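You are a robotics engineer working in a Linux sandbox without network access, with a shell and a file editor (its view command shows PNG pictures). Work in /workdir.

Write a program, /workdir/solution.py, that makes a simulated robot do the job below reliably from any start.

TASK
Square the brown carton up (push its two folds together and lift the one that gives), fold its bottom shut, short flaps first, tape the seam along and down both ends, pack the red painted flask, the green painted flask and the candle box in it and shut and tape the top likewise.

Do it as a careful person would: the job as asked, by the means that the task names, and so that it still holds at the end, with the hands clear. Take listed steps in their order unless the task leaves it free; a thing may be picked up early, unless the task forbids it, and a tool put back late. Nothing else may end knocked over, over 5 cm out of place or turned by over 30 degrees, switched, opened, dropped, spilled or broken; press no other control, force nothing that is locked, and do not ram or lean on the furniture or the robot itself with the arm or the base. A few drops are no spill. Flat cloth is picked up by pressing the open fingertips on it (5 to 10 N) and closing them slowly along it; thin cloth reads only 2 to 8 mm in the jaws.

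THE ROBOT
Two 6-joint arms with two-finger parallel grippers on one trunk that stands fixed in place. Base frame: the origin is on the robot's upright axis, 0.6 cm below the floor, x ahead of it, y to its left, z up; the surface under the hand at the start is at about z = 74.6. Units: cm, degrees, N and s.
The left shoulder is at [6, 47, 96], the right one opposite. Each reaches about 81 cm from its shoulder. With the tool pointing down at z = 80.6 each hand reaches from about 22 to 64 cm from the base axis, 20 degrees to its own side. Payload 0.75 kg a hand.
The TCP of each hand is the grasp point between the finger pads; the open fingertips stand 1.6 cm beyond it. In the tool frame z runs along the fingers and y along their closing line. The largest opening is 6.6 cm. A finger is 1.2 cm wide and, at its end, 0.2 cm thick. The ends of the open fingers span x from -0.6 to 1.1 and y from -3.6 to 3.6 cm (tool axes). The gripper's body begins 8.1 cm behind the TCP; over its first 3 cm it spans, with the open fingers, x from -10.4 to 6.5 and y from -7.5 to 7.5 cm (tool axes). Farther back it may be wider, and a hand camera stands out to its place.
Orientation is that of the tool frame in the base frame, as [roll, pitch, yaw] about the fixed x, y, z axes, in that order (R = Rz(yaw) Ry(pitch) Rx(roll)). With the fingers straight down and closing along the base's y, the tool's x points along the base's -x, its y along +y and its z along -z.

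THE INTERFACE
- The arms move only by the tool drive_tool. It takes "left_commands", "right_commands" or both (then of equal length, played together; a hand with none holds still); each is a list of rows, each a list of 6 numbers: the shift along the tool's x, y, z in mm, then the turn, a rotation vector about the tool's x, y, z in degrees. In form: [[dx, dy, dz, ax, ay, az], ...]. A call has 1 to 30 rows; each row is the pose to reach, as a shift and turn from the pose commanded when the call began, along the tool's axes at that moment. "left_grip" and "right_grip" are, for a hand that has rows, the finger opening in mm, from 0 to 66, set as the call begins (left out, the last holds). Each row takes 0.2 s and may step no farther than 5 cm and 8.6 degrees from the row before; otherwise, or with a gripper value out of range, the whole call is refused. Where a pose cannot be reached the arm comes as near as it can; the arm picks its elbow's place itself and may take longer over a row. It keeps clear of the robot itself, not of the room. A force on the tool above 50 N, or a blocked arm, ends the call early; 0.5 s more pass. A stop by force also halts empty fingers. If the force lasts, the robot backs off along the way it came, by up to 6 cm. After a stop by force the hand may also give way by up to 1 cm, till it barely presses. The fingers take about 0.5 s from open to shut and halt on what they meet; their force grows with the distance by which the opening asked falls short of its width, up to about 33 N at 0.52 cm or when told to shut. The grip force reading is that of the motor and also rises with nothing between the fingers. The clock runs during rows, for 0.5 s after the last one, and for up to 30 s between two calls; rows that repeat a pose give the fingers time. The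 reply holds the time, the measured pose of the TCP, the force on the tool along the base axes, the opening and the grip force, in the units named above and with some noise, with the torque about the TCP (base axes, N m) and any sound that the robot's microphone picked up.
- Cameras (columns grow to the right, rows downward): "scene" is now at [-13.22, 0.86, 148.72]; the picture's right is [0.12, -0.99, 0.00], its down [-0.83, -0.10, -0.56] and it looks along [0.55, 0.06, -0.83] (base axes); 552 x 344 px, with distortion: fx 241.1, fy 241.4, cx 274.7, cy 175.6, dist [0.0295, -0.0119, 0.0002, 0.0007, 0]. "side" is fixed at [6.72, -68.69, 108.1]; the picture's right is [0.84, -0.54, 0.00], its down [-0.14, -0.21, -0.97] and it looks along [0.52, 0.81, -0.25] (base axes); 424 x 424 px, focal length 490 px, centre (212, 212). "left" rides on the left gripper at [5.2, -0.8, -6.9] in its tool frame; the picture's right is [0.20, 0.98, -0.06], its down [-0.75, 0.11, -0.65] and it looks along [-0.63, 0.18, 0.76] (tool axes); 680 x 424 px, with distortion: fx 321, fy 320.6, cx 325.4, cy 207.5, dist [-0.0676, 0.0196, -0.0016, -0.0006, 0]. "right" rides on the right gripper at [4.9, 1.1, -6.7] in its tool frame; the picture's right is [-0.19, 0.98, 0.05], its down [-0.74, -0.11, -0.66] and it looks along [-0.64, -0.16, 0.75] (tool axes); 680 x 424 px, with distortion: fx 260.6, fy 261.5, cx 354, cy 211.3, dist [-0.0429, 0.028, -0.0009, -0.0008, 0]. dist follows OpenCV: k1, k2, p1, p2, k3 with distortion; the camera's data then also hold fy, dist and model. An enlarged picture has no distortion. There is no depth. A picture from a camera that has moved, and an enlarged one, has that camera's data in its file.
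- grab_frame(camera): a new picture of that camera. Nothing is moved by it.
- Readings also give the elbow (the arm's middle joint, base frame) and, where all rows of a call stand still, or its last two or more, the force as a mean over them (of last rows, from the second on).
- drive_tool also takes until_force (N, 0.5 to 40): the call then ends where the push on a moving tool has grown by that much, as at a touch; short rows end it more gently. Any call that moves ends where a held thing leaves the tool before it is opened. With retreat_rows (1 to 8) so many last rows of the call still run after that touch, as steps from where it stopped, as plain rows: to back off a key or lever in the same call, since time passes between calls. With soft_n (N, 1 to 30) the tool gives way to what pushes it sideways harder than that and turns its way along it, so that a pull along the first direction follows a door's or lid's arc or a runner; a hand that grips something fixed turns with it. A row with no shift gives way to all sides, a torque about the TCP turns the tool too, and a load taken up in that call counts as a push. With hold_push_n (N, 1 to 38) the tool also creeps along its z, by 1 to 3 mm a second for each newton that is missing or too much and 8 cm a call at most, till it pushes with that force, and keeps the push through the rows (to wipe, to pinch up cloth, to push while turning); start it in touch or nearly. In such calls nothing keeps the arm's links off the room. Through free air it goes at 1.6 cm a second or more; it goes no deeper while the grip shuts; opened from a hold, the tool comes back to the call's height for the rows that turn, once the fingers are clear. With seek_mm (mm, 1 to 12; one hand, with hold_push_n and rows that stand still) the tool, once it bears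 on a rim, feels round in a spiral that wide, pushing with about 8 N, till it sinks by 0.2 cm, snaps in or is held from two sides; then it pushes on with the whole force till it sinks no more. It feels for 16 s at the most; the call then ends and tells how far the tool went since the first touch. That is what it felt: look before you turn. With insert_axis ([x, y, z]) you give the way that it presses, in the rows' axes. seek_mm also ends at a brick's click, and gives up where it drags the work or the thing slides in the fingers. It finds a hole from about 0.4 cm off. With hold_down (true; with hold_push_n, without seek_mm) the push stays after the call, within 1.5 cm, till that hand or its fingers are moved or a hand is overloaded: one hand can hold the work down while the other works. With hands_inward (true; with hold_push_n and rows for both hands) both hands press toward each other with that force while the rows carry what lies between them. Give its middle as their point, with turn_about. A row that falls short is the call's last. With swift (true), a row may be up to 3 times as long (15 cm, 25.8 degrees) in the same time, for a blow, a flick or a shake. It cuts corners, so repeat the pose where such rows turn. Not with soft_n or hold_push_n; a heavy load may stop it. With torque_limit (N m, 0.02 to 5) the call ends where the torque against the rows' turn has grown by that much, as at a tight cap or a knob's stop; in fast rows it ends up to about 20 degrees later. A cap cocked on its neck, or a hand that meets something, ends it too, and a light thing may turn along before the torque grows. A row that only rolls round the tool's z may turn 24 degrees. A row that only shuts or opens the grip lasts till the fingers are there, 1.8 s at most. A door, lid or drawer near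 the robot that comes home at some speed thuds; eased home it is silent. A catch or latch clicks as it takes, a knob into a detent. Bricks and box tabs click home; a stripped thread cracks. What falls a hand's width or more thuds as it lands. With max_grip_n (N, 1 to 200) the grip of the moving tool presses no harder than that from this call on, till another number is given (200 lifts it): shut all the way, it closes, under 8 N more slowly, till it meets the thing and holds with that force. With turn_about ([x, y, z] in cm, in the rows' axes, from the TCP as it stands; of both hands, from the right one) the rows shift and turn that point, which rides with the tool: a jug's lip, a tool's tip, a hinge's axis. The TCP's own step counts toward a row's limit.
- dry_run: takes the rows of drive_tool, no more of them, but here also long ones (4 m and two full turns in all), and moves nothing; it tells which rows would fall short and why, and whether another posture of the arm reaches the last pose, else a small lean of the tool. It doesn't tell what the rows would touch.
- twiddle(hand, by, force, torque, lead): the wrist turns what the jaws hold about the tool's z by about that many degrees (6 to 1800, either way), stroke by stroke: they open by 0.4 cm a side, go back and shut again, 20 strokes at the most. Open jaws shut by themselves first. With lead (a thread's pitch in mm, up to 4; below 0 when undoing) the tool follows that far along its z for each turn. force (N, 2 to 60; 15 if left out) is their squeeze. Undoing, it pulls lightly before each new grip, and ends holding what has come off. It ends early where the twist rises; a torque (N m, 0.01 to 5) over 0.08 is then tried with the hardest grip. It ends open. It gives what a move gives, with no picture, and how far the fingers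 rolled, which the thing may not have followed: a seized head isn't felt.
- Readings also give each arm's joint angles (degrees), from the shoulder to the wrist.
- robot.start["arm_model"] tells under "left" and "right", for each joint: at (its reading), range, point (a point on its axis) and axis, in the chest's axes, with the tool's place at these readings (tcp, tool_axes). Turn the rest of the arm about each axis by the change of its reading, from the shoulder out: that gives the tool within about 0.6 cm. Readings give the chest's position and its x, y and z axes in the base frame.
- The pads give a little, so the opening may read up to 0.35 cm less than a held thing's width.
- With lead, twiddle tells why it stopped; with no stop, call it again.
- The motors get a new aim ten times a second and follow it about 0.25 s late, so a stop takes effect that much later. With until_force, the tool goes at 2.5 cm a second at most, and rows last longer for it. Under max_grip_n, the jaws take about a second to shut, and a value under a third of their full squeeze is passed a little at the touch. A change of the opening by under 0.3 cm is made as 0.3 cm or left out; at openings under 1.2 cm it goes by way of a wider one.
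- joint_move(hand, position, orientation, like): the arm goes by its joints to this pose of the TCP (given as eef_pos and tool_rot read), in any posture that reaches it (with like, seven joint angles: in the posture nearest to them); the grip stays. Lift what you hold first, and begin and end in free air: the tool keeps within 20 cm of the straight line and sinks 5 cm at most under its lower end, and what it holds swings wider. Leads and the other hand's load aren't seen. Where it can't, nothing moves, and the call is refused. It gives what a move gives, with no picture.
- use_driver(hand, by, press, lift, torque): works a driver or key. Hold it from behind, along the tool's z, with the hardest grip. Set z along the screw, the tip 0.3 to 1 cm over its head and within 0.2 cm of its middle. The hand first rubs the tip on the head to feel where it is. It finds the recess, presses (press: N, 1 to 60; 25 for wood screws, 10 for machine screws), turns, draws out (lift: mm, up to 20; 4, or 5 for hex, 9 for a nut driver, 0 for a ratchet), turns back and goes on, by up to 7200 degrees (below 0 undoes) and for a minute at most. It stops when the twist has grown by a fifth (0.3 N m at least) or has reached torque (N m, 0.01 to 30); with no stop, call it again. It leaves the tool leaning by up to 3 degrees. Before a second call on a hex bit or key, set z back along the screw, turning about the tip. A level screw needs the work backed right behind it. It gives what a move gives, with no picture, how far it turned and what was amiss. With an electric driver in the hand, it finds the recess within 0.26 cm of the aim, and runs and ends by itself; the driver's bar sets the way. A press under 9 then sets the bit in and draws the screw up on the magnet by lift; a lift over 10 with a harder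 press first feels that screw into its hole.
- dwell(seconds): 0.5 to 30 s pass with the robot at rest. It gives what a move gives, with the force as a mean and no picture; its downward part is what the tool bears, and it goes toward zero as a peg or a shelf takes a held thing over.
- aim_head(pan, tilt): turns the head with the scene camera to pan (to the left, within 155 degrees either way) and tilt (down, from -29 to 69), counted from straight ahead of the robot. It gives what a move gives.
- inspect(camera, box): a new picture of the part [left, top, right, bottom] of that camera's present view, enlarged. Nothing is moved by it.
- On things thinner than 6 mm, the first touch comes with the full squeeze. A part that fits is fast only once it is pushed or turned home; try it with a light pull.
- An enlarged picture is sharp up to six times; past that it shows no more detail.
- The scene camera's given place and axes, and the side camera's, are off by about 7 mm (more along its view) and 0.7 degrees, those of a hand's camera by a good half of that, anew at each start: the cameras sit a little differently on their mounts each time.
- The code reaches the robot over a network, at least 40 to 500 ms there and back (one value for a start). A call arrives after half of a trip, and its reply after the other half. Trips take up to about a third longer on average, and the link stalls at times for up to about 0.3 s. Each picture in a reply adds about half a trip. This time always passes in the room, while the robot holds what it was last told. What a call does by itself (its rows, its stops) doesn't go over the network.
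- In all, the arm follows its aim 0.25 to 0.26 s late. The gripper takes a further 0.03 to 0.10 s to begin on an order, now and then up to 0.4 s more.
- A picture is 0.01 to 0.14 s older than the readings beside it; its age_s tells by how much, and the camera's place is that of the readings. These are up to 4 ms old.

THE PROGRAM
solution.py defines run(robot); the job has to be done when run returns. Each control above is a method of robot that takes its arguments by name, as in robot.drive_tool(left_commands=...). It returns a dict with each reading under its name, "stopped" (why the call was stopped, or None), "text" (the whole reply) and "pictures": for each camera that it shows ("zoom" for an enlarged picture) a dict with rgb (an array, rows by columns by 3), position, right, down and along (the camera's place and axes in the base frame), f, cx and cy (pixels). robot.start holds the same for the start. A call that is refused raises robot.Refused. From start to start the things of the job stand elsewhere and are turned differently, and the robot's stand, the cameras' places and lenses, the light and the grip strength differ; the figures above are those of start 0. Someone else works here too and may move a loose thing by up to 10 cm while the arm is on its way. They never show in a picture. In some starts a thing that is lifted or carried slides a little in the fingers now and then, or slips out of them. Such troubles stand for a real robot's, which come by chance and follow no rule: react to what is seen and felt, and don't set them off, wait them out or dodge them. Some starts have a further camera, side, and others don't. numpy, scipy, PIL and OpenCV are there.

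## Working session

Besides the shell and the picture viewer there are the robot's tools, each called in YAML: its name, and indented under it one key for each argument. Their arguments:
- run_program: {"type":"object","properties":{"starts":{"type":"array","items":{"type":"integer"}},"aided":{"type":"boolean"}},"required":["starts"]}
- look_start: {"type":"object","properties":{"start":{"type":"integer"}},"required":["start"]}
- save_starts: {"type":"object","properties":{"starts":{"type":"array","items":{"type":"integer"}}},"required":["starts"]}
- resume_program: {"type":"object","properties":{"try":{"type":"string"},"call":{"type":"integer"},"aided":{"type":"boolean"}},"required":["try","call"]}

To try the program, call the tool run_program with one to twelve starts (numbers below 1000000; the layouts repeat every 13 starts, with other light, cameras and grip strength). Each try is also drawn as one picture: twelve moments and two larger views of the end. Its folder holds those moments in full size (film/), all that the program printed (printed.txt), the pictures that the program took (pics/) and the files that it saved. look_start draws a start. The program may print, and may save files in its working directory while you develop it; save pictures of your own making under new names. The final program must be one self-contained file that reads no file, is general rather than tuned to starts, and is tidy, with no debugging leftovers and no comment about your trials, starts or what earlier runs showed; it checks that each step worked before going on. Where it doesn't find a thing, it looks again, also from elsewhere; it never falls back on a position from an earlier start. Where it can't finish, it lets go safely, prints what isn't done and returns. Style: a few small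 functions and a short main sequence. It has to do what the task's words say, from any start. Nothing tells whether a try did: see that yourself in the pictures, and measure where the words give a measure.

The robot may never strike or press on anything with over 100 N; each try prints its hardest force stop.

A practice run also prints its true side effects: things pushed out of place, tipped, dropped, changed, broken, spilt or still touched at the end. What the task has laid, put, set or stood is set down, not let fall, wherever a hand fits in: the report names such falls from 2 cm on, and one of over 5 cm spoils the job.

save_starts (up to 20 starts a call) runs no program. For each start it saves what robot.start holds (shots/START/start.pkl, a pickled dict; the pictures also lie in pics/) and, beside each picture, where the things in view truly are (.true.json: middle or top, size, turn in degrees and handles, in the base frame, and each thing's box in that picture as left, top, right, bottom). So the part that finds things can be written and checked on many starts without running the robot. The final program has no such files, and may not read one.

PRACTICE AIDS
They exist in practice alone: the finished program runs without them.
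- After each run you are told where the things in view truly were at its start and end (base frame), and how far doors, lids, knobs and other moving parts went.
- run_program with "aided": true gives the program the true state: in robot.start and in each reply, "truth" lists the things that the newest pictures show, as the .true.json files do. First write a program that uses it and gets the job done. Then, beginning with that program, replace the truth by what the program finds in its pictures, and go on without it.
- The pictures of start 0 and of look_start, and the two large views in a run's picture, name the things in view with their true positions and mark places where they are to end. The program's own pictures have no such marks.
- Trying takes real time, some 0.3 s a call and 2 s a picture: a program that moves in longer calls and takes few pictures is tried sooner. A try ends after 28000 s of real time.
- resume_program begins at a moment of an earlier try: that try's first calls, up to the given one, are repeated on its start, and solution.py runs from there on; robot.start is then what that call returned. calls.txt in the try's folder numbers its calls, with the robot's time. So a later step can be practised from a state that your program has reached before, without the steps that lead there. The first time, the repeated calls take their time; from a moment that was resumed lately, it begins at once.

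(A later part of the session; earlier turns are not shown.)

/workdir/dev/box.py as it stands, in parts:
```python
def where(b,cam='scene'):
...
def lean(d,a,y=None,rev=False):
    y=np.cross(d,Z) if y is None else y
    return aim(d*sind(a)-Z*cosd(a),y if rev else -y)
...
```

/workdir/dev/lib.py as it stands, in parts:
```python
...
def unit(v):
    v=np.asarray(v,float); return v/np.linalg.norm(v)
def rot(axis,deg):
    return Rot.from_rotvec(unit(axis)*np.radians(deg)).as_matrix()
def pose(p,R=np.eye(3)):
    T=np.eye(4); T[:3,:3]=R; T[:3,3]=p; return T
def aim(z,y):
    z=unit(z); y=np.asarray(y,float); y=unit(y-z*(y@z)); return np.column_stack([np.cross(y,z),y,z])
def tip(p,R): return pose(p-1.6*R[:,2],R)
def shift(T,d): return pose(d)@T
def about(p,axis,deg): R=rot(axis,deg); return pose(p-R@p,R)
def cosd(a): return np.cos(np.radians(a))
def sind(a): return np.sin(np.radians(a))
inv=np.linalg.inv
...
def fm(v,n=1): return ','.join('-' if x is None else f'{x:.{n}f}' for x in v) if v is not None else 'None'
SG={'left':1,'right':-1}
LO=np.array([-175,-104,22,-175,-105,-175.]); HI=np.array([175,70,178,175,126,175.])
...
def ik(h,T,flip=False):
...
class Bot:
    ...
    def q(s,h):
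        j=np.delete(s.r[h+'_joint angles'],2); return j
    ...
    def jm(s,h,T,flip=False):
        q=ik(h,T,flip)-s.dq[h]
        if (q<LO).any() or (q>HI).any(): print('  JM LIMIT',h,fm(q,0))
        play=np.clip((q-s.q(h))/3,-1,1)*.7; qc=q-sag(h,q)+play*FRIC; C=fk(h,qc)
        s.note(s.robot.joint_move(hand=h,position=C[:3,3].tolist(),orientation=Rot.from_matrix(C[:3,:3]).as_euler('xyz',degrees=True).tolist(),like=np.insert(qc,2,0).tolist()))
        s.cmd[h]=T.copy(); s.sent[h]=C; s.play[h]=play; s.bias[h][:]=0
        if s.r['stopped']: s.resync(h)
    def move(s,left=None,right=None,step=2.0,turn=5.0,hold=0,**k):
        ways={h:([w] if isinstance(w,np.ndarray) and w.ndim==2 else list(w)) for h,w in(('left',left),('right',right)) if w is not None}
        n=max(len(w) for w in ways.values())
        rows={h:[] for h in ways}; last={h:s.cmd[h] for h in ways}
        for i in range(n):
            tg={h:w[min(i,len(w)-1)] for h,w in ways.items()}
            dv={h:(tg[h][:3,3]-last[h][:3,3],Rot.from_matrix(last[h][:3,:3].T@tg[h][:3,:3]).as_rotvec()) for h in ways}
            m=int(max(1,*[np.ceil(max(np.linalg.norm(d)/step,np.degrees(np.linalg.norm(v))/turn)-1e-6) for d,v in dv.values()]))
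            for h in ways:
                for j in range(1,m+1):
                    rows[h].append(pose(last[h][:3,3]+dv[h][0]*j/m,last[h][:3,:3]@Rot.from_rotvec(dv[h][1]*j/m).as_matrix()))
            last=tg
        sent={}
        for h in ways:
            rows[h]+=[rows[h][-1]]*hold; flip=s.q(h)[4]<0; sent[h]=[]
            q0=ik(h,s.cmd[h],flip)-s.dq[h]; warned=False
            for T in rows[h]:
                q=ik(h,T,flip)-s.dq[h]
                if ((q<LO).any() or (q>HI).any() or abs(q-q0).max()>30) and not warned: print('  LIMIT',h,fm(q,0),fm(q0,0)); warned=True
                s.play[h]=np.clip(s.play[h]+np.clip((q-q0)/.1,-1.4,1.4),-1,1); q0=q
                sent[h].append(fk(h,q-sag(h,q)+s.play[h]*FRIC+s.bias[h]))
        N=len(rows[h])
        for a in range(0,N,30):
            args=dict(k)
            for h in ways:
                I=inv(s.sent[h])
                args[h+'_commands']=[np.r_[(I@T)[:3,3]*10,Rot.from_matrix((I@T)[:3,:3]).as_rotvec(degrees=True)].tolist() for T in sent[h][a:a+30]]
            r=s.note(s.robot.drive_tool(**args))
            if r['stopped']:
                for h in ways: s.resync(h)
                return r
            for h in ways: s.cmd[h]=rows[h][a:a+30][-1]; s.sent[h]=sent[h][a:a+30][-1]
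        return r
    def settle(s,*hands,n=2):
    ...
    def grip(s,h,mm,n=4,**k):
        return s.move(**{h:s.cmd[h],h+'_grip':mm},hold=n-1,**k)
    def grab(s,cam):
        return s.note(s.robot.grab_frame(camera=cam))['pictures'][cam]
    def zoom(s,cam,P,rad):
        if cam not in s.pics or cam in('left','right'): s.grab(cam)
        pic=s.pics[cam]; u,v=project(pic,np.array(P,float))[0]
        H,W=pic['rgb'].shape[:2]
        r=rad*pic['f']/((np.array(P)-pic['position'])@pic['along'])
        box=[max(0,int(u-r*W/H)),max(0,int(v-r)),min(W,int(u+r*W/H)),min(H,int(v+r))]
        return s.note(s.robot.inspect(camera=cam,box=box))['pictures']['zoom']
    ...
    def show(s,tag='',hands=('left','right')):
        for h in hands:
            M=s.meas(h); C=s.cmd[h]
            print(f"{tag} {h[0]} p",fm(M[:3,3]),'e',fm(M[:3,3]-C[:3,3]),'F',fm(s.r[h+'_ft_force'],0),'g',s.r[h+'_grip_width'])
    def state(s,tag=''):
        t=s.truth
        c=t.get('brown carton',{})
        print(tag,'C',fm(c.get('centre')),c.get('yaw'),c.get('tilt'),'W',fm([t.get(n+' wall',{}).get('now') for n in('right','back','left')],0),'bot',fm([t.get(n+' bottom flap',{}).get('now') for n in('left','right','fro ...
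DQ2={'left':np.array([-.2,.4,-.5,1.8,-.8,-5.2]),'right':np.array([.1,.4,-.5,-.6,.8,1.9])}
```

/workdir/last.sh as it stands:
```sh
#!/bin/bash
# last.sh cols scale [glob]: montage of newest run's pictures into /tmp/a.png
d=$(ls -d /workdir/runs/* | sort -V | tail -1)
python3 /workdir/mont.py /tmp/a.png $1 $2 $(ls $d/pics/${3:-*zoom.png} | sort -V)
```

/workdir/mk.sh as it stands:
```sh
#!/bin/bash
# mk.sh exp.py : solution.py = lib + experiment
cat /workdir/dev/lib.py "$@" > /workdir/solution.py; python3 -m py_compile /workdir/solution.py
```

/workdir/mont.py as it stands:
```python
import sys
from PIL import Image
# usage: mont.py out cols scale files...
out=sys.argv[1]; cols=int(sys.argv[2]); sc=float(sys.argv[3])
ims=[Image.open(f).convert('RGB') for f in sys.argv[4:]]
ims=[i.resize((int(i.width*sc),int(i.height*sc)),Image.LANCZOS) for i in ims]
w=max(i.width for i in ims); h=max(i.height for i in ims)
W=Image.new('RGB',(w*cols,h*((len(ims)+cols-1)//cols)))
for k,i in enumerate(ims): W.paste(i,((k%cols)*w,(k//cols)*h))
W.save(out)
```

resume_program:
  try: "019_start2"
  call: 47
  aided: true

```text
start 2: the program ran to its end; ended at 108 s after 19 calls; force stops 0; side effects: none; picture: runs/021_start2/film.png
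truly, at the start (base frame, cm): brown carton middle [45.2, -2.1, 75.1], turned -90.0 degrees; red painted flask middle [49.3, 22.9, 77.1], turned 73.0 degrees; brown carton inside top [41.2, -2.1, 82.8], turned -90.0 degrees; green painted flask middle [41.1, 27.8, 77.1], turned -84.0 degrees; candle box middle [57.5, 23.0, 77.0], turned -122.0 degrees; order tray middle [49.0, 24.3, 75.8], turned -99.0 degrees; brown carton back bottom flap middle [36.7, -17.1, 76.0], turned to 0.0 degrees (shut 90.0, open 0.0); brown carton front bottom flap middle [36.8, -2.1, 75.1], turned to 0.0 degrees (shut 90.0, open 0.0); brown carton left bottom flap middle [37.2, 0.4, 75.8], turned to 0.0 degrees (shut 90.0, open 0.0); brown carton right bottom flap middle [37.1, -19.6, 75.4], turned to -0.0 degrees (shut 90.0, open 0.0); brown carton back wall middle [45.1, -17.1, 76.0], turned to 178.0 degrees (shut 90.0, open 0.0); brown carton left wall middle [45.2, 0.4, 75.8], turned to 2.0 degrees (shut 90.0, open 0.0); brown carton back top flap middle [53.5, -17.2, 76.0], turned to 0.0 degrees (shut 90.0, open 0.0); brown carton left top flap middle [53.2, 0.3, 75.8], turned to 0.0 degrees (shut 90.0, open 0.0); brown carton front top flap middle [53.6, -2.2, 75.1], turned to 0.0 degrees (shut 90.0, open 0.0); checked cloth middle [71.2, 49.9, 77.0], its own corners [[78.0, 49.3, 78.0], [76.5, 41.9, 75.1], [77.1, 43.8, 77.8], [67.5, 60.9, 75.0]], 22% lying open
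truly, at the end (base frame, cm): brown carton middle [42.9, 3.0, 75.1], turned -87.0 degrees; red painted flask middle [49.3, 23.1, 77.1], turned 74.0 degrees; brown carton inside top [38.9, 2.8, 82.8], turned -87.0 degrees; green painted flask middle [41.0, 27.9, 77.1], turned -84.0 degrees; candle box middle [57.5, 23.2, 77.0], turned -122.0 degrees; brown carton left wall middle [42.6, 9.0, 81.6], turned to 55.9 degrees (shut 90.0, open 0.0); brown carton left top flap middle [50.6, 9.3, 81.6], turned to 1.1 degrees (shut 90.0, open 0.0); brown carton back wall middle [43.3, -5.4, 87.9], turned to 124.1 degrees (shut 90.0, open 0.0); brown carton back top flap middle [51.7, -5.0, 87.9], turned to 0.2 degrees (shut 90.0, open 0.0); brown carton left bottom flap middle [34.6, 8.6, 81.6], turned to 0.0 degrees (shut 90.0, open 0.0); brown carton right wall middle [43.6, -11.3, 81.4], turned to 55.9 degrees (shut 90.0, open 0.0); brown carton back bottom flap middle [34.9, -5.8, 87.9], turned to 0.2 degrees (shut 90.0, open 0.0); brown carton right top flap middle [51.6, -10.9, 81.4], turned to 0.9 degrees (shut 90.0, open 0.0); brown carton front top flap middle [51.3, 3.4, 75.2], turned to 0.9 degrees (shut 90.0, open 0.0); brown carton right bottom flap middle [35.6, -11.7, 81.4], turned to -0.0 degrees (shut 90.0, open 0.0); red tape gun middle [47.0, -41.7, 77.8], turned -9.0 degrees
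truly, parts that move: brown carton back bottom flap turns from 90 (shut) to 0 (open) degrees: 0 at the start, 0 to 0.2 on the way, 0.2 at the end; brown carton front bottom flap turns from 90 (shut) to 0 (open) degrees: 0 at the start, 0 to 1.2 on the way, 1.2 at the end; brown carton left bottom flap turns from 90 (shut) to 0 (open) degrees: 0 at the start, 0 to 0 on the way, 0 at the end; brown carton right bottom flap turns from 90 (shut) to 0 (open) degrees: -0 at the start, -0 to -0 on the way, -0 at the end; brown carton back wall turns from 90 (shut) to 0 (open) degrees: 178 at the start, 91.4 to 178 on the way, 124.1 at the end; brown carton left wall turns from 90 (shut) to 0 (open) degrees: 2 at the start, 2 to 88.6 on the way, 55.9 at the end; brown carton back top flap turns from 90 (shut) to 0 (open) degrees: 0 at the start, 0 to 0.2 on the way, 0.2 at the end; brown carton left top flap turns from 90 (shut) to 0 (open) degrees: 0 at the start, 0 to 1.1 on the way, 1.1 at the end
rel C 44.5,-1.6,75.1 -88.0 0 W 89,91,89 bot -,-0,1,0 top 0,-0,0,0
[[ 0.04  1.   -0.   44.53]
 [-1.    0.04 -0.   -1.8 ]
 [-0.    0.    1.   82.8 ]
 [ 0.    0.    0.    1.  ]]
sq l p 43.8,10.1,83.3 e 0.5,0.5,-0.3 F -3,6,3 g 6.59
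sq r p 44.9,-14.0,83.2 e 0.7,-0.8,-0.3 F -5,-6,4 g 6.59
sq C 44.7,-1.5,75.1 -86.0 0 W 88,92,88 bot 0,-0,1,0 top 0,-0,0,0
up l p 43.8,10.0,91.6 e 0.5,0.4,-0.0 F -0,4,-6 g 6.59
up r p 44.9,-13.9,91.6 e 0.6,-0.7,-0.1 F 1,-3,-5 g 6.59
up C 44.7,-1.2,75.1 -86.0 0 W 88,92,88 bot 0,-0,1,0 top 0,-0,0,0
k l p 44.9,8.0,91.7 e 0.5,0.5,-0.3 F -6,6,0 g 6.59
k r p 45.5,-15.9,91.6 e 0.4,-0.6,-0.3 F -6,-5,0 g 6.59
k C 44.1,-2.0,75.5 -86.0 2 W 84,96,84 bot 0,-0,1,0 top 0,-0,0,0
k l p 45.8,5.7,91.9 e 0.2,0.2,-0.0 F -7,4,1 g 6.59
k r p 45.9,-17.4,91.8 e -0.0,-0.1,-0.1 F -7,-1,1 g 6.59
k C 43.1,-3.4,75.1 -91.0 0 W 82,98,82 bot 0,-0,1,0 top 0,1,1,0
k l p 47.0,3.3,92.3 e 0.2,-0.1,0.6 F -8,4,4 g 6.55
k r p 47.1,-19.7,92.2 e 0.3,-0.3,0.5 F -8,-3,6 g 6.52
k C 43.1,-3.4,75.1 -91.0 0 W 72,108,72 bot 0,-0,1,0 top 0,1,1,0
down l p 46.9,3.3,87.7 e 0.1,-0.0,-0.1 F -7,3,2 g 6.59
down r p 46.8,-19.7,87.5 e 0.0,-0.3,-0.3 F -4,-2,3 g 6.59
down C 43.0,3.0,75.1 -87.0 0 W 40,140,40 bot 0,-0,1,0 top 1,1,1,0
end C 42.9,3.0,75.1 -87.0 0 W 56,124,56 bot 0,-0,1,0 top 1,1,1,0
```

```bash
cd /workdir && ./last.sh 4 .7
```

```text
(no output)
```

View /tmp/a.png

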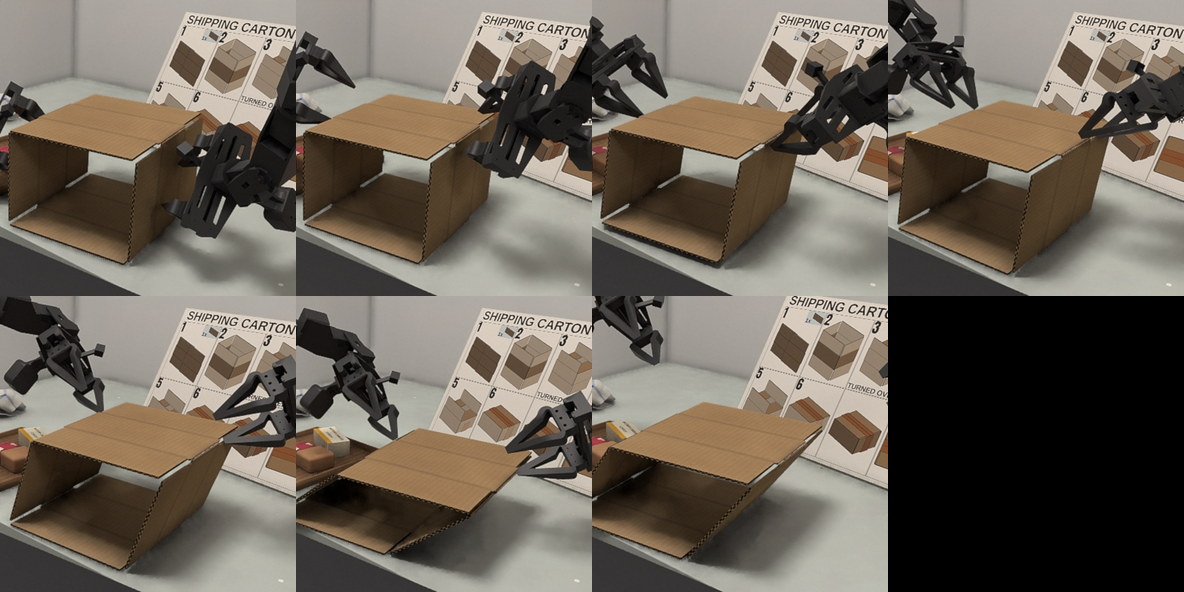

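```bash
cd /workdir
cat > dev/e7.py <<'EOF'
def run(robot):
    b=Bot(robot,DQ2); table=74.9
    C,th=where(b); b.state('rel'); u=C[:3,0]; v=C[:3,1]; c=C[:3,3]
    dest=np.array([47,-10,table+12.1])
    def look(tag): b.show(tag,['right']); b.zoom('side',dest,22); b.state(tag)
    G=pose(c+7.68*Z-6.8*v,aim(v,Z))
    print(ik('right',G),ik('right',pose(c+7.68*Z-6.8*v,aim(v,-Z))))
    if abs(ik('right',G)[5])>90: G=pose(G[:3,3],aim(v,-Z))
    b.jm('right',shift(G,-9*v+12*Z)); b.move(right=shift(G,-9*v),right_grip=40)
    b.move(right=G,step=1.2); b.grip('right',0); look('grip')
    K=inv(C)@G
    up=shift(C,8*Z); b.move(right=up@K,step=1); look('up')
    A=about(up[:3,3],-u,45)@up; b.move(right=A@K); look('45')
    A=about(up[:3,3],-u,90)@up; b.move(right=A@K); look('90')
    yaw=np.degrees(np.arctan2(u[1],u[0]))
    L=[pose(up[:3,3]+(dest+3*Z-up[:3,3])*k,rot(Z,-yaw*k)@A[:3,:3]) for k in np.linspace(0,1,10)]
    b.move(right=[T@K for T in L]); look('yaw')
    b.move(right=shift(L[-1],-3*Z)@K,step=.7); look('down')
    b.grip('right',25); b.move(right=shift(b.cmd['right'],10*Z)); look('end')
EOF
./mk.sh dev/box.py dev/e7.py
```

```text
(no output)
```

resume_program:
  try: "019_start2"
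  call: 47
  aided: true

```text
start 2: the program ran to its end; ended at 111 s after 20 calls; force stops 0; side effects: none; picture: runs/022_start2/film.png
truly, at the start (base frame, cm): brown carton middle [45.2, -2.1, 75.1], turned -90.0 degrees; red painted flask middle [49.3, 22.9, 77.1], turned 73.0 degrees; brown carton inside top [41.2, -2.1, 82.8], turned -90.0 degrees; green painted flask middle [41.1, 27.8, 77.1], turned -84.0 degrees; candle box middle [57.5, 23.0, 77.0], turned -122.0 degrees; order tray middle [49.0, 24.3, 75.8], turned -99.0 degrees; brown carton back bottom flap middle [36.7, -17.1, 76.0], turned to 0.0 degrees (shut 90.0, open 0.0); brown carton front bottom flap middle [36.8, -2.1, 75.1], turned to 0.0 degrees (shut 90.0, open 0.0); brown carton left bottom flap middle [37.2, 0.4, 75.8], turned to 0.0 degrees (shut 90.0, open 0.0); brown carton right bottom flap middle [37.1, -19.6, 75.4], turned to -0.0 degrees (shut 90.0, open 0.0); brown carton back wall middle [45.1, -17.1, 76.0], turned to 178.0 degrees (shut 90.0, open 0.0); brown carton left wall middle [45.2, 0.4, 75.8], turned to 2.0 degrees (shut 90.0, open 0.0); brown carton back top flap middle [53.5, -17.2, 76.0], turned to 0.0 degrees (shut 90.0, open 0.0); brown carton left top flap middle [53.2, 0.3, 75.8], turned to 0.0 degrees (shut 90.0, open 0.0); brown carton front top flap middle [53.6, -2.2, 75.1], turned to 0.0 degrees (shut 90.0, open 0.0); checked cloth middle [71.2, 49.9, 77.0], its own corners [[78.0, 49.3, 78.0], [76.5, 41.9, 75.1], [77.1, 43.8, 77.8], [67.5, 60.9, 75.0]], 22% lying open
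truly, at the end (base frame, cm): brown carton middle [43.2, -19.3, 87.1], turned 0.0 degrees; red painted flask middle [49.3, 22.9, 77.1], turned 73.0 degrees; brown carton inside top [43.2, -11.6, 91.0], turned 0.0 degrees; green painted flask middle [41.1, 27.8, 77.1], turned -84.0 degrees; candle box middle [57.5, 23.0, 77.0], turned -122.0 degrees; brown carton back bottom flap middle [45.4, -4.1, 95.5], turned to 1.2 degrees (shut 90.0, open 0.0); brown carton back wall middle [45.4, -4.1, 87.1], turned to 98.7 degrees (shut 90.0, open 0.0); brown carton right bottom flap middle [54.5, -11.7, 95.1], turned to -0.0 degrees (shut 90.0, open 0.0); brown carton left bottom flap middle [34.1, -11.6, 95.1], turned to 0.0 degrees (shut 90.0, open 0.0); brown carton right wall middle [54.5, -11.7, 87.1], turned to 81.3 degrees (shut 90.0, open 0.0); brown carton left wall middle [34.1, -11.6, 87.1], turned to 81.3 degrees (shut 90.0, open 0.0); brown carton back top flap middle [45.4, -4.1, 78.7], turned to 1.2 degrees (shut 90.0, open 0.0); brown carton front bottom flap middle [43.2, -19.2, 95.5], turned to 1.1 degrees (shut 90.0, open 0.0); brown carton right top flap middle [54.5, -11.7, 79.1], turned to -0.0 degrees (shut 90.0, open 0.0); order tray middle [49.0, 24.3, 75.8], turned -99.0 degrees; brown carton left top flap middle [34.1, -11.6, 79.1], turned to 0.0 degrees (shut 90.0, open 0.0)
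truly, parts that move: brown carton back bottom flap turns from 90 (shut) to 0 (open) degrees: 0 at the start, -2.1 to 2.5 on the way, 1.2 at the end; brown carton front bottom flap turns from 90 (shut) to 0 (open) degrees: 0 at the start, 0 to 1.2 on the way, 1.1 at the end; brown carton left bottom flap turns from 90 (shut) to 0 (open) degrees: 0 at the start, 0 to 0 on the way, 0 at the end; brown carton right bottom flap turns from 90 (shut) to 0 (open) degrees: -0 at the start, -0 to -0 on the way, -0 at the end; brown carton back wall turns from 90 (shut) to 0 (open) degrees: 178 at the start, 91.4 to 178 on the way, 98.7 at the end; brown carton left wall turns from 90 (shut) to 0 (open) degrees: 2 at the start, 2 to 88.6 on the way, 81.3 at the end; brown carton back top flap turns from 90 (shut) to 0 (open) degrees: 0 at the start, -0.1 to 2.1 on the way, 1.2 at the end; brown carton left top flap turns from 90 (shut) to 0 (open) degrees: 0 at the start, 0 to 0 on the way, 0 at the end
rel C 44.5,-1.6,75.1 -88.0 0 W 89,91,89 bot -,-0,1,0 top 0,-0,0,0
[  75.05   45.44   92.68 -103.18   78.5  -130.55] [  75.05   45.44   92.68 -103.18   78.5    49.45]
grip r p 37.8,-2.0,90.4 e 0.0,0.1,-0.1 F -2,-4,2 g 0.25
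grip C 44.5,-1.6,75.1 -87.0 0 W 89,91,89 bot 0,-0,1,0 top 0,-0,0,0
up r p 37.8,-2.1,98.0 e 0.1,0.0,-0.4 F -0,1,-6 g 0.25
up C 44.2,-1.8,82.7 -88.0 2 W 88,92,88 bot 0,-0,1,1 top 0,-0,0,0
45 r p 45.3,-1.9,100.7 e 0.1,-0.1,-0.3 F -6,-9,-2 g 0.25
45 C 39.0,-2.1,85.4 -88.0 46 W 88,92,88 bot 0,-0,1,1 top 0,-0,0,0
  LIMIT right 51,57,14,-14,95,-47 53,52,23,-18,88,-44
90 r p 47.0,-6.8,95.0 e -5.2,-5.3,-2.6 F -7,-7,-1 g 0.25
90 C 32.0,-7.2,87.2 -88.0 87 W 88,92,88 bot 0,-0,1,-2 top 0,-0,0,0
  LIMIT right 44,59,14,1,107,-50 44,59,14,1,107,-50
yaw r p 44.8,-4.8,95.3 e -2.2,-2.5,-1.5 F 2,2,-4 g 0.25
yaw C 43.0,-19.8,87.7 0.0 88 W 81,99,81 bot 0,-0,1,-2 top 0,-0,0,-0
  LIMIT right 47,59,14,1,107,-134 47,58,14,1,107,-134
down r p 45.0,-3.6,94.1 e -2.0,-1.3,0.3 F -6,-5,9 g 0.25
down C 43.2,-18.9,87.6 0.0 92 W 81,99,81 bot 0,-0,1,2 top 0,-0,0,2
  LIMIT right 47,61,14,1,105,-134 47,61,14,1,105,-134
  LIMIT right 47,59,14,1,106,-134 47,61,14,1,105,-134
  TXT right hand out of reach, approached as far as the arm can: row 1 (row 1: the arm is stretched; short by 1.6 cm and 1.0 degrees)
end r p 45.0,-3.6,94.1 e -2.0,-1.3,-9.7 F -3,-4,-1 g 2.45
end C 43.2,-19.3,87.1 0.0 90 W 81,99,81 bot 0,-0,1,1 top 0,-0,0,1
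```

```bash
cd /workdir && ./last.sh 4 .7
```

```text
(no output)
```

View /tmp/a.png

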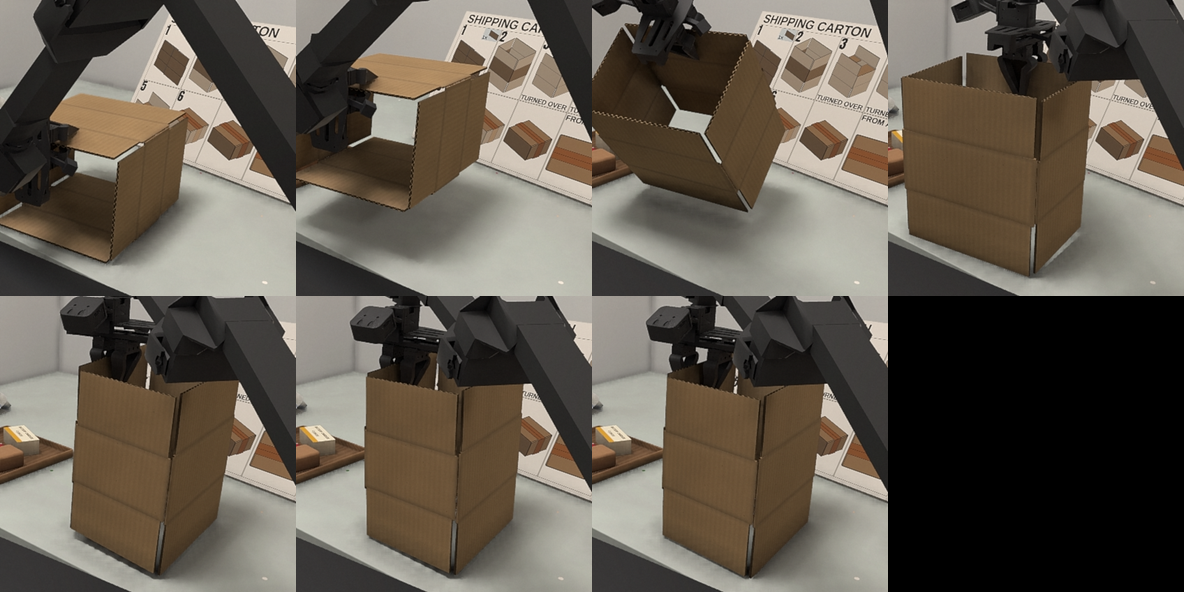

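```bash
cd /workdir && cat > dev/e7.py <<'EOF'
def run(robot):
    b=Bot(robot,DQ2); table=74.9
    C,th=where(b); u=C[:3,0]; v=C[:3,1]; c=C[:3,3]
    dest=np.array([44,-4,table+12.1])
    def look(tag): b.show(tag); b.zoom('side',dest,22); b.state(tag)
    z=v*cosd(40)-u*sind(40)
    G=pose(c+7.68*Z-9.3*v+4.5*u,aim(z,-Z))
    b.jm('right',shift(G,-6*v+12*Z)); b.move(right=shift(G,-6*v),right_grip=40)
    b.move(right=G,step=1.2); b.grip('right',0)
    K=inv(C)@G
    up=shift(C,8*Z); b.move(right=up@K,step=1)
    L=[pose(up[:3,3]+(dest+2.5*Z-up[:3,3])*k,rot(-u,90*k)@C[:3,:3]) for k in np.linspace(0,1,10)]
    b.move(right=[T@K for T in L])
    b.move(right=shift(L[-1],-2.3*Z)@K,step=.7); look('down')
    b.grip('right',25); b.move(right=shift(b.cmd['right'],7*Z-7*Y))
    C,th=where(b); c=C[:3,3]; u=C[:3,0]; e=C[:3,:3]@[cosd(th),0,sind(th)]; n=unit(u-e*(u@e))
    def at(h,a,r=4.5,gap=0):
        o=-SG[h]*n; H=c-SG[h]*u*10.18+4.2*Z
        t=np.interp(a,[0,90,135],[40,25,20])
        return tip(H+r*(Z*cosd(a)-o*sind(a))+(.4+gap)*(o*cosd(a)+Z*sind(a)),lean(-o,t,rev=True)@rot(Z,65))
    for h in SG: b.jm(h,at(h,0,gap=4))
    b.move(**{h:at(h,0,gap=1.5) for h in SG},left_grip=0,right_grip=0)
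    def sweep(a0,a1): b.move(**{h:[at(h,a) for a in np.linspace(a0,a1,7)] for h in SG},step=.7)
    sweep(0,45); look(45); sweep(45,90); look(90); sweep(90,30); look('rel')
    sweep(30,125); look(125); sweep(125,50); look('rel')
EOF
./mk.sh dev/box.py dev/e7.py
```

```text
(no output)
```

resume_program:
  try: "019_start2"
  call: 47
  aided: true

```text
start 2: the program ran to its end; ended at 127 s after 26 calls; force stops 0; side effects: none; picture: runs/023_start2/film.png
truly, at the start (base frame, cm): brown carton middle [45.2, -2.1, 75.1], turned -90.0 degrees; red painted flask middle [49.3, 22.9, 77.1], turned 73.0 degrees; brown carton inside top [41.2, -2.1, 82.8], turned -90.0 degrees; green painted flask middle [41.1, 27.8, 77.1], turned -84.0 degrees; candle box middle [57.5, 23.0, 77.0], turned -122.0 degrees; order tray middle [49.0, 24.3, 75.8], turned -99.0 degrees; brown carton back bottom flap middle [36.7, -17.1, 76.0], turned to 0.0 degrees (shut 90.0, open 0.0); brown carton front bottom flap middle [36.8, -2.1, 75.1], turned to 0.0 degrees (shut 90.0, open 0.0); brown carton left bottom flap middle [37.2, 0.4, 75.8], turned to 0.0 degrees (shut 90.0, open 0.0); brown carton right bottom flap middle [37.1, -19.6, 75.4], turned to -0.0 degrees (shut 90.0, open 0.0); brown carton back wall middle [45.1, -17.1, 76.0], turned to 178.0 degrees (shut 90.0, open 0.0); brown carton left wall middle [45.2, 0.4, 75.8], turned to 2.0 degrees (shut 90.0, open 0.0); brown carton back top flap middle [53.5, -17.2, 76.0], turned to 0.0 degrees (shut 90.0, open 0.0); brown carton left top flap middle [53.2, 0.3, 75.8], turned to 0.0 degrees (shut 90.0, open 0.0); brown carton front top flap middle [53.6, -2.2, 75.1], turned to 0.0 degrees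 (shut 90.0, open 0.0); checked cloth middle [71.2, 49.9, 77.0], its own corners [[78.0, 49.3, 78.0], [76.5, 41.9, 75.1], [77.1, 43.8, 77.8], [67.5, 60.9, 75.0]], 22% lying open
truly, at the end (base frame, cm): brown carton middle [51.9, -19.8, 87.1], turned 170.0 degrees; red painted flask middle [49.3, 22.9, 77.1], turned 73.0 degrees; brown carton inside top [50.6, -27.3, 91.0], turned 170.0 degrees; green painted flask middle [41.1, 27.8, 77.1], turned -84.0 degrees; candle box middle [57.5, 23.0, 77.0], turned -122.0 degrees; brown carton right bottom flap middle [40.4, -25.5, 95.1], turned to -0.1 degrees (shut 90.0, open 0.0); brown carton front bottom flap middle [51.9, -19.8, 95.5], turned to 0.8 degrees (shut 90.0, open 0.0); brown carton right wall middle [40.4, -25.5, 87.1], turned to 89.0 degrees (shut 90.0, open 0.0); brown carton back bottom flap middle [49.0, -34.9, 95.5], turned to -1.0 degrees (shut 90.0, open 0.0); brown carton back wall middle [49.0, -34.9, 87.1], turned to 91.0 degrees (shut 90.0, open 0.0); brown carton left bottom flap middle [60.4, -29.1, 95.1], turned to 0.7 degrees (shut 90.0, open 0.0); brown carton right top flap middle [40.4, -25.5, 79.1], turned to -0.0 degrees (shut 90.0, open 0.0); brown carton front top flap middle [51.9, -19.9, 78.7], turned to 1.4 degrees (shut 90.0, open 0.0); brown carton left wall middle [60.5, -29.1, 87.1], turned to 89.0 degrees (shut 90.0, open 0.0); brown carton back top flap middle [49.0, -34.8, 78.7], turned to 1.1 degrees (shut 90.0, open 0.0); brown carton left top flap middle [60.5, -29.1, 79.1], turned to 0.0 degrees (shut 90.0, open 0.0)
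truly, parts that move: brown carton back bottom flap turns from 90 (shut) to 0 (open) degrees: 0 at the start, -1 to 1.1 on the way, -1 at the end; brown carton front bottom flap turns from 90 (shut) to 0 (open) degrees: 0 at the start, 0 to 1.2 on the way, 0.8 at the end; brown carton left bottom flap turns from 90 (shut) to 0 (open) degrees: 0 at the start, 0 to 0.7 on the way, 0.7 at the end; brown carton right bottom flap turns from 90 (shut) to 0 (open) degrees: -0 at the start, -0.1 to -0 on the way, -0.1 at the end; brown carton back wall turns from 90 (shut) to 0 (open) degrees: 178 at the start, 91 to 178 on the way, 91 at the end; brown carton left wall turns from 90 (shut) to 0 (open) degrees: 2 at the start, 2 to 89 on the way, 89 at the end; brown carton back top flap turns from 90 (shut) to 0 (open) degrees: 0 at the start, 0 to 1.1 on the way, 1.1 at the end; brown carton left top flap turns from 90 (shut) to 0 (open) degrees: 0 at the start, 0 to 0 on the way, 0 at the end
  LIMIT right 46,6,110,45,4,-109 48,5,114,-175,2,108
  TXT right hand out of reach, approached as far as the arm can: row 9 (row 9: joint 4 at its end (1 is at the shoulder); short by 1.0 cm and 3.0 degrees)
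down l p 45.2,27.1,94.7 e 0.0,0.0,0.0 F 2,-1,-4 g 5.0
down r p 43.8,-7.2,100.5 e -8.1,0.9,4.0 F -6,-4,0 g 0.25
down C 41.6,-2.5,82.6 -91.0 39 W 88,92,88 bot 0,-0,1,1 top 0,-0,1,0
  TXT heard: thud
45 l p 35.6,-4.9,98.4 e 0.1,0.0,-0.1 F -5,7,-1 g 0.0
45 r p 38.9,-19.9,103.7 e 0.1,-0.0,-0.1 F -5,-4,-2 g 0.0
45 C 51.9,-19.8,87.1 170.0 90 W 89,91,89 bot 1,-0,1,-1 top 0,-0,1,1
90 l p 35.8,-6.7,95.9 e 0.1,0.1,0.0 F -5,10,-1 g 0.0
90 r p 38.8,-18.3,100.0 e 0.2,-0.1,-0.3 F 1,-0,3 g 0.0
90 C 51.9,-19.8,87.1 170.0 90 W 89,91,89 bot 1,-0,1,-1 top 0,-0,1,1
rel l p 35.3,-4.0,98.6 e -0.0,-0.1,-0.2 F 6,-9,0 g 0.0
rel r p 38.8,-20.8,104.6 e -0.1,0.2,-0.0 F 7,4,1 g 0.0
rel C 51.9,-19.8,87.1 170.0 90 W 89,91,89 bot 1,-0,1,-1 top 0,-0,1,1
125 l p 35.7,-6.2,92.9 e 0.1,0.0,-0.2 F -0,0,2 g 0.0
125 r p 38.7,-18.8,97.7 e 0.0,-0.1,-0.2 F 1,0,2 g 0.0
125 C 51.9,-19.8,87.1 170.0 90 W 89,91,89 bot 1,-0,1,-1 top 0,-0,1,1
rel l p 35.5,-5.3,98.1 e 0.0,-0.1,-0.2 F 6,-9,0 g 0.0
rel r p 38.8,-19.5,103.8 e 0.0,0.1,0.4 F 7,4,2 g 0.0
rel C 51.9,-19.8,87.1 170.0 90 W 89,91,89 bot 1,-0,1,-1 top 0,-0,1,1
```

```bash
cd /workdir && ./last.sh 3 .9
```

```text
(no output)
```

View /tmp/a.png

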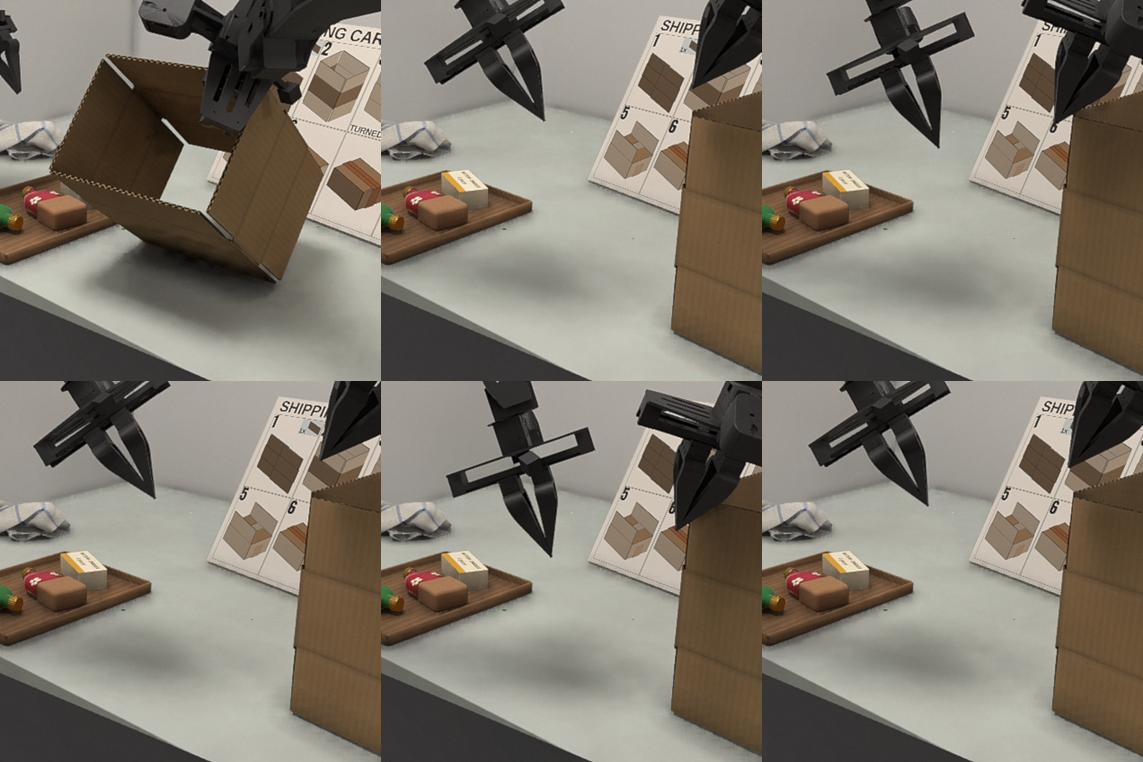

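```bash
cd /workdir && cat >> dev/box.py <<'EOF'
def margin(b,h,L):
    Q=np.array([ik(h,T)-b.dq[h] for T in L])
    m=min((Q-LO).min(),(HI-Q).min(),Q[:,4].min()-10)
    return m if len(Q)<2 or abs(np.diff(Q,axis=0)).max()<100 else -99
EOF
sed -i "s/print('  LIMIT',h,fm(q,0),fm(q0,0)); warned=True/raise RuntimeError(f'LIMIT {h} {fm(q,0)} {fm(q0,0)}')/" dev/lib.py
python3 - <<'EOF'
s=open('dev/e7.py').read()
i=s.index("    z=v*cosd(40)"); j=s.index("    b.jm('right',shift(G,-6*v+12*Z))")
s=s[:i]+'''    up=shift(C,8*Z)
    L=[pose(up[:3,3]+(dest+2.5*Z-up[:3,3])*k,rot(-u,90*k)@C[:3,:3]) for k in np.linspace(0,1,10)]
    cand=[pose(c+7.68*Z-8.3*v+3*u,aim(v*cosd(a)-u*sind(a),s*Z)) for a in range(0,35,4) for s in(1,-1)]
    M=[margin(b,'right',[T@inv(C)@G for T in [C]+L]) for G in cand]; print(fm(M,0)); G=cand[np.argmax(M)]
'''+s[j:]
s=s.replace("[44,-4,table","[43,-6,table")
open('dev/e7.py','w').write(s)
EOF
./mk.sh dev/box.py dev/e7.py
```

```text
(no output)
```

resume_program:
  try: "019_start2"
  call: 47
  aided: true

```text
start 2: the program crashed; ended at 113 s after 18 calls; force stops 0; side effects: carton left bottom is still touched; carton right bottom is still touched; picture: runs/024_start2/film.png
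truly, at the start (base frame, cm): brown carton middle [45.2, -2.1, 75.1], turned -90.0 degrees; red painted flask middle [49.3, 22.9, 77.1], turned 73.0 degrees; brown carton inside top [41.2, -2.1, 82.8], turned -90.0 degrees; green painted flask middle [41.1, 27.8, 77.1], turned -84.0 degrees; candle box middle [57.5, 23.0, 77.0], turned -122.0 degrees; order tray middle [49.0, 24.3, 75.8], turned -99.0 degrees; brown carton back bottom flap middle [36.7, -17.1, 76.0], turned to 0.0 degrees (shut 90.0, open 0.0); brown carton front bottom flap middle [36.8, -2.1, 75.1], turned to 0.0 degrees (shut 90.0, open 0.0); brown carton left bottom flap middle [37.2, 0.4, 75.8], turned to 0.0 degrees (shut 90.0, open 0.0); brown carton right bottom flap middle [37.1, -19.6, 75.4], turned to -0.0 degrees (shut 90.0, open 0.0); brown carton back wall middle [45.1, -17.1, 76.0], turned to 178.0 degrees (shut 90.0, open 0.0); brown carton left wall middle [45.2, 0.4, 75.8], turned to 2.0 degrees (shut 90.0, open 0.0); brown carton back top flap middle [53.5, -17.2, 76.0], turned to 0.0 degrees (shut 90.0, open 0.0); brown carton left top flap middle [53.2, 0.3, 75.8], turned to 0.0 degrees (shut 90.0, open 0.0); brown carton front top flap middle [53.6, -2.2, 75.1], turned to 0.0 degrees (shut 90.0, open 0.0); checked cloth middle [71.2, 49.9, 77.0], its own corners [[78.0, 49.3, 78.0], [76.5, 41.9, 75.1], [77.1, 43.8, 77.8], [67.5, 60.9, 75.0]], 22% lying open
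truly, at the end (base frame, cm): brown carton middle [36.7, -6.3, 87.1], turned -90.0 degrees; red painted flask middle [49.3, 22.9, 77.1], turned 73.0 degrees; green painted flask middle [41.1, 27.8, 77.1], turned -84.0 degrees; candle box middle [57.5, 23.0, 77.0], turned -122.0 degrees; brown carton right bottom flap middle [44.4, -14.5, 94.5], turned to 31.0 degrees (shut 90.0, open 0.0); brown carton left bottom flap middle [44.3, 2.2, 94.7], turned to 26.3 degrees (shut 90.0, open 0.0); brown carton right wall middle [44.4, -16.5, 87.1], turned to 89.9 degrees (shut 90.0, open 0.0); brown carton left wall middle [44.3, 3.9, 87.1], turned to 89.9 degrees (shut 90.0, open 0.0); brown carton back bottom flap middle [52.0, -6.3, 95.5], turned to 0.2 degrees (shut 90.0, open 0.0); brown carton front bottom flap middle [36.7, -6.3, 95.5], turned to 1.2 degrees (shut 90.0, open 0.0); brown carton back wall middle [52.0, -6.3, 87.1], turned to 90.1 degrees (shut 90.0, open 0.0); brown carton right top flap middle [44.4, -16.5, 79.1], turned to 0.1 degrees (shut 90.0, open 0.0); brown carton left top flap middle [44.3, 3.9, 79.1], turned to 0.0 degrees (shut 90.0, open 0.0); brown carton front top flap middle [36.7, -6.3, 78.7], turned to 0.1 degrees (shut 90.0, open 0.0); order tray middle [49.0, 24.3, 75.8], turned -99.0 degrees; red tape gun middle [47.0, -41.7, 77.8], turned -9.0 degrees
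truly, parts that move: brown carton back bottom flap turns from 90 (shut) to 0 (open) degrees: 0 at the start, -1.7 to 0.9 on the way, 0.2 at the end; brown carton front bottom flap turns from 90 (shut) to 0 (open) degrees: 0 at the start, 0 to 1.2 on the way, 1.2 at the end; brown carton left bottom flap turns from 90 (shut) to 0 (open) degrees: 0 at the start, 0 to 26.3 on the way, 26.3 at the end; brown carton right bottom flap turns from 90 (shut) to 0 (open) degrees: -0 at the start, -0.2 to 31 on the way, 31 at the end; brown carton back wall turns from 90 (shut) to 0 (open) degrees: 178 at the start, 90.1 to 178 on the way, 90.1 at the end; brown carton left wall turns from 90 (shut) to 0 (open) degrees: 2 at the start, 2 to 89.9 on the way, 89.9 at the end; brown carton back top flap turns from 90 (shut) to 0 (open) degrees: 0 at the start, -0.5 to 2.5 on the way, 2.5 at the end; brown carton left top flap turns from 90 (shut) to 0 (open) degrees: 0 at the start, 0 to 0 on the way, 0 at the end
-99,-8,-99,-8,-99,-8,-99,-1,-99,11,-99,18,-99,12,-99,6,-99,1
down l p 45.2,27.1,94.7 e 0.0,0.0,0.0 F 1,-1,-4 g 5.0
down r p 50.9,-8.7,95.5 e 0.1,-0.0,-0.0 F 14,8,4 g 0.25
down C 35.5,-6.2,87.2 -87.0 90 W 88,92,88 bot 0,-0,1,0 top 0,-0,0,0
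45 l p 43.9,2.8,96.3 e 1.2,1.0,0.2 F -6,10,1 g 0.0
45 r p 44.7,-15.5,96.3 e 1.1,-1.2,0.2 F -6,-8,2 g 0.0
45 C 36.7,-6.3,87.1 -90.0 90 W 90,90,90 bot 26,31,1,0 top 0,0,0,2
Traceback (most recent call last):
  File "solution.py", line 198, in run
    sweep(0,45); look(45); sweep(45,90); look(90); sweep(90,30); look('rel')
                           ~~~~~^^^^^^^
  File "solution.py", line 197, in sweep
    def sweep(a0,a1): b.move(**{h:[at(h,a) for a in np.linspace(a0,a1,7)] for h in SG},step=.7)
                      ~~~~~~^^^^^^^^^^^^^^^^^^^^^^^^^^^^^^^^^^^^^^^^^^^^^^^^^^^^^^^^^^^^^^^^^^^
  File "solution.py", line 97, in move
    if ((q<LO).any() or (q>HI).any() or abs(q-q0).max()>30) and not warned: raise RuntimeError(f'LIMIT {h} {fm(q,0)} {fm(q0,0)}')
                                                                            ^^^^^^^^^^^^^^^^^^^^^^^^^^^^^^^^^^^^^^^^^^^^^^^^^^^^^
RuntimeError: LIMIT right 34,22,87,26,58,176 33,21,87,28,58,174
```

```bash
cd /workdir && tail -9 runs/024_start2/calls.txt | tr '\n' ';'; python3 - <<'EOF'
s=open('dev/lib.py').read()
s=s.replace("            for h in ways: s.cmd[h]=rows[h][a:a+30][-1]; s.sent[h]=sent[h][a:a+30][-1]\n","""            for h in ways:
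                s.cmd[h]=rows[h][a:a+30][-1]; s.sent[h]=sent[h][a:a+30][-1]
                open('klog.txt','a').write(json.dumps([h,ik(h,s.sent[h]).tolist(),s.q(h).tolist(),list(r[h+'_ft_force']),list(r[h+'_wrist_torque'])])+'\\n')
""")
open('dev/lib.py','w').write(s)
EOF
cp dev/e7.py dev/e7_stand.py
cat > dev/e7.py <<'EOF'
def run(robot):
    b=Bot(robot,DQ2); table=74.9
    C,th=where(b); c=C[:3,3]; u=C[:3,0]; e=C[:3,:3]@[cosd(th),0,sind(th)]; n=unit(u-e*(u@e))
    def look(tag): b.show(tag); b.zoom('side',c+5*Z,20); b.grab('scene'); b.state(tag)
    def at(h,a,r=5,gap=0):
        o=-SG[h]*n; H=c-SG[h]*u*10.18+4.2*Z
        t=np.interp(a,[0,90,135],[40,25,20])
        return tip(H+r*(Z*cosd(a)-o*sind(a))+(.4+gap)*(o*cosd(a)+Z*sind(a)),lean(-o,t,rev=True)@rot(Z,65*SG[h]))
    for h in SG: b.jm(h,at(h,0,gap=4))
    b.move(**{h:at(h,0,gap=1.5) for h in SG},left_grip=0,right_grip=0)
    def sweep(a0,a1): b.move(**{h:[at(h,a) for a in np.linspace(a0,a1,7)] for h in SG},step=.7)
    sweep(0,100); look(100); sweep(100,10); look('rel')
    sweep(10,135); look(135); sweep(135,30); look('rel')
EOF
./mk.sh dev/box.py dev/e7.py
```

```text
57 101.1 s inspect;58 102.8 s drive_tool;59 104.4 s drive_tool;60 104.6 s grab_frame;61 106.0 s joint_move;62 109.6 s joint_move;63 110.7 s drive_tool;64 113.2 s drive_tool;65 113.3 s inspect;
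```

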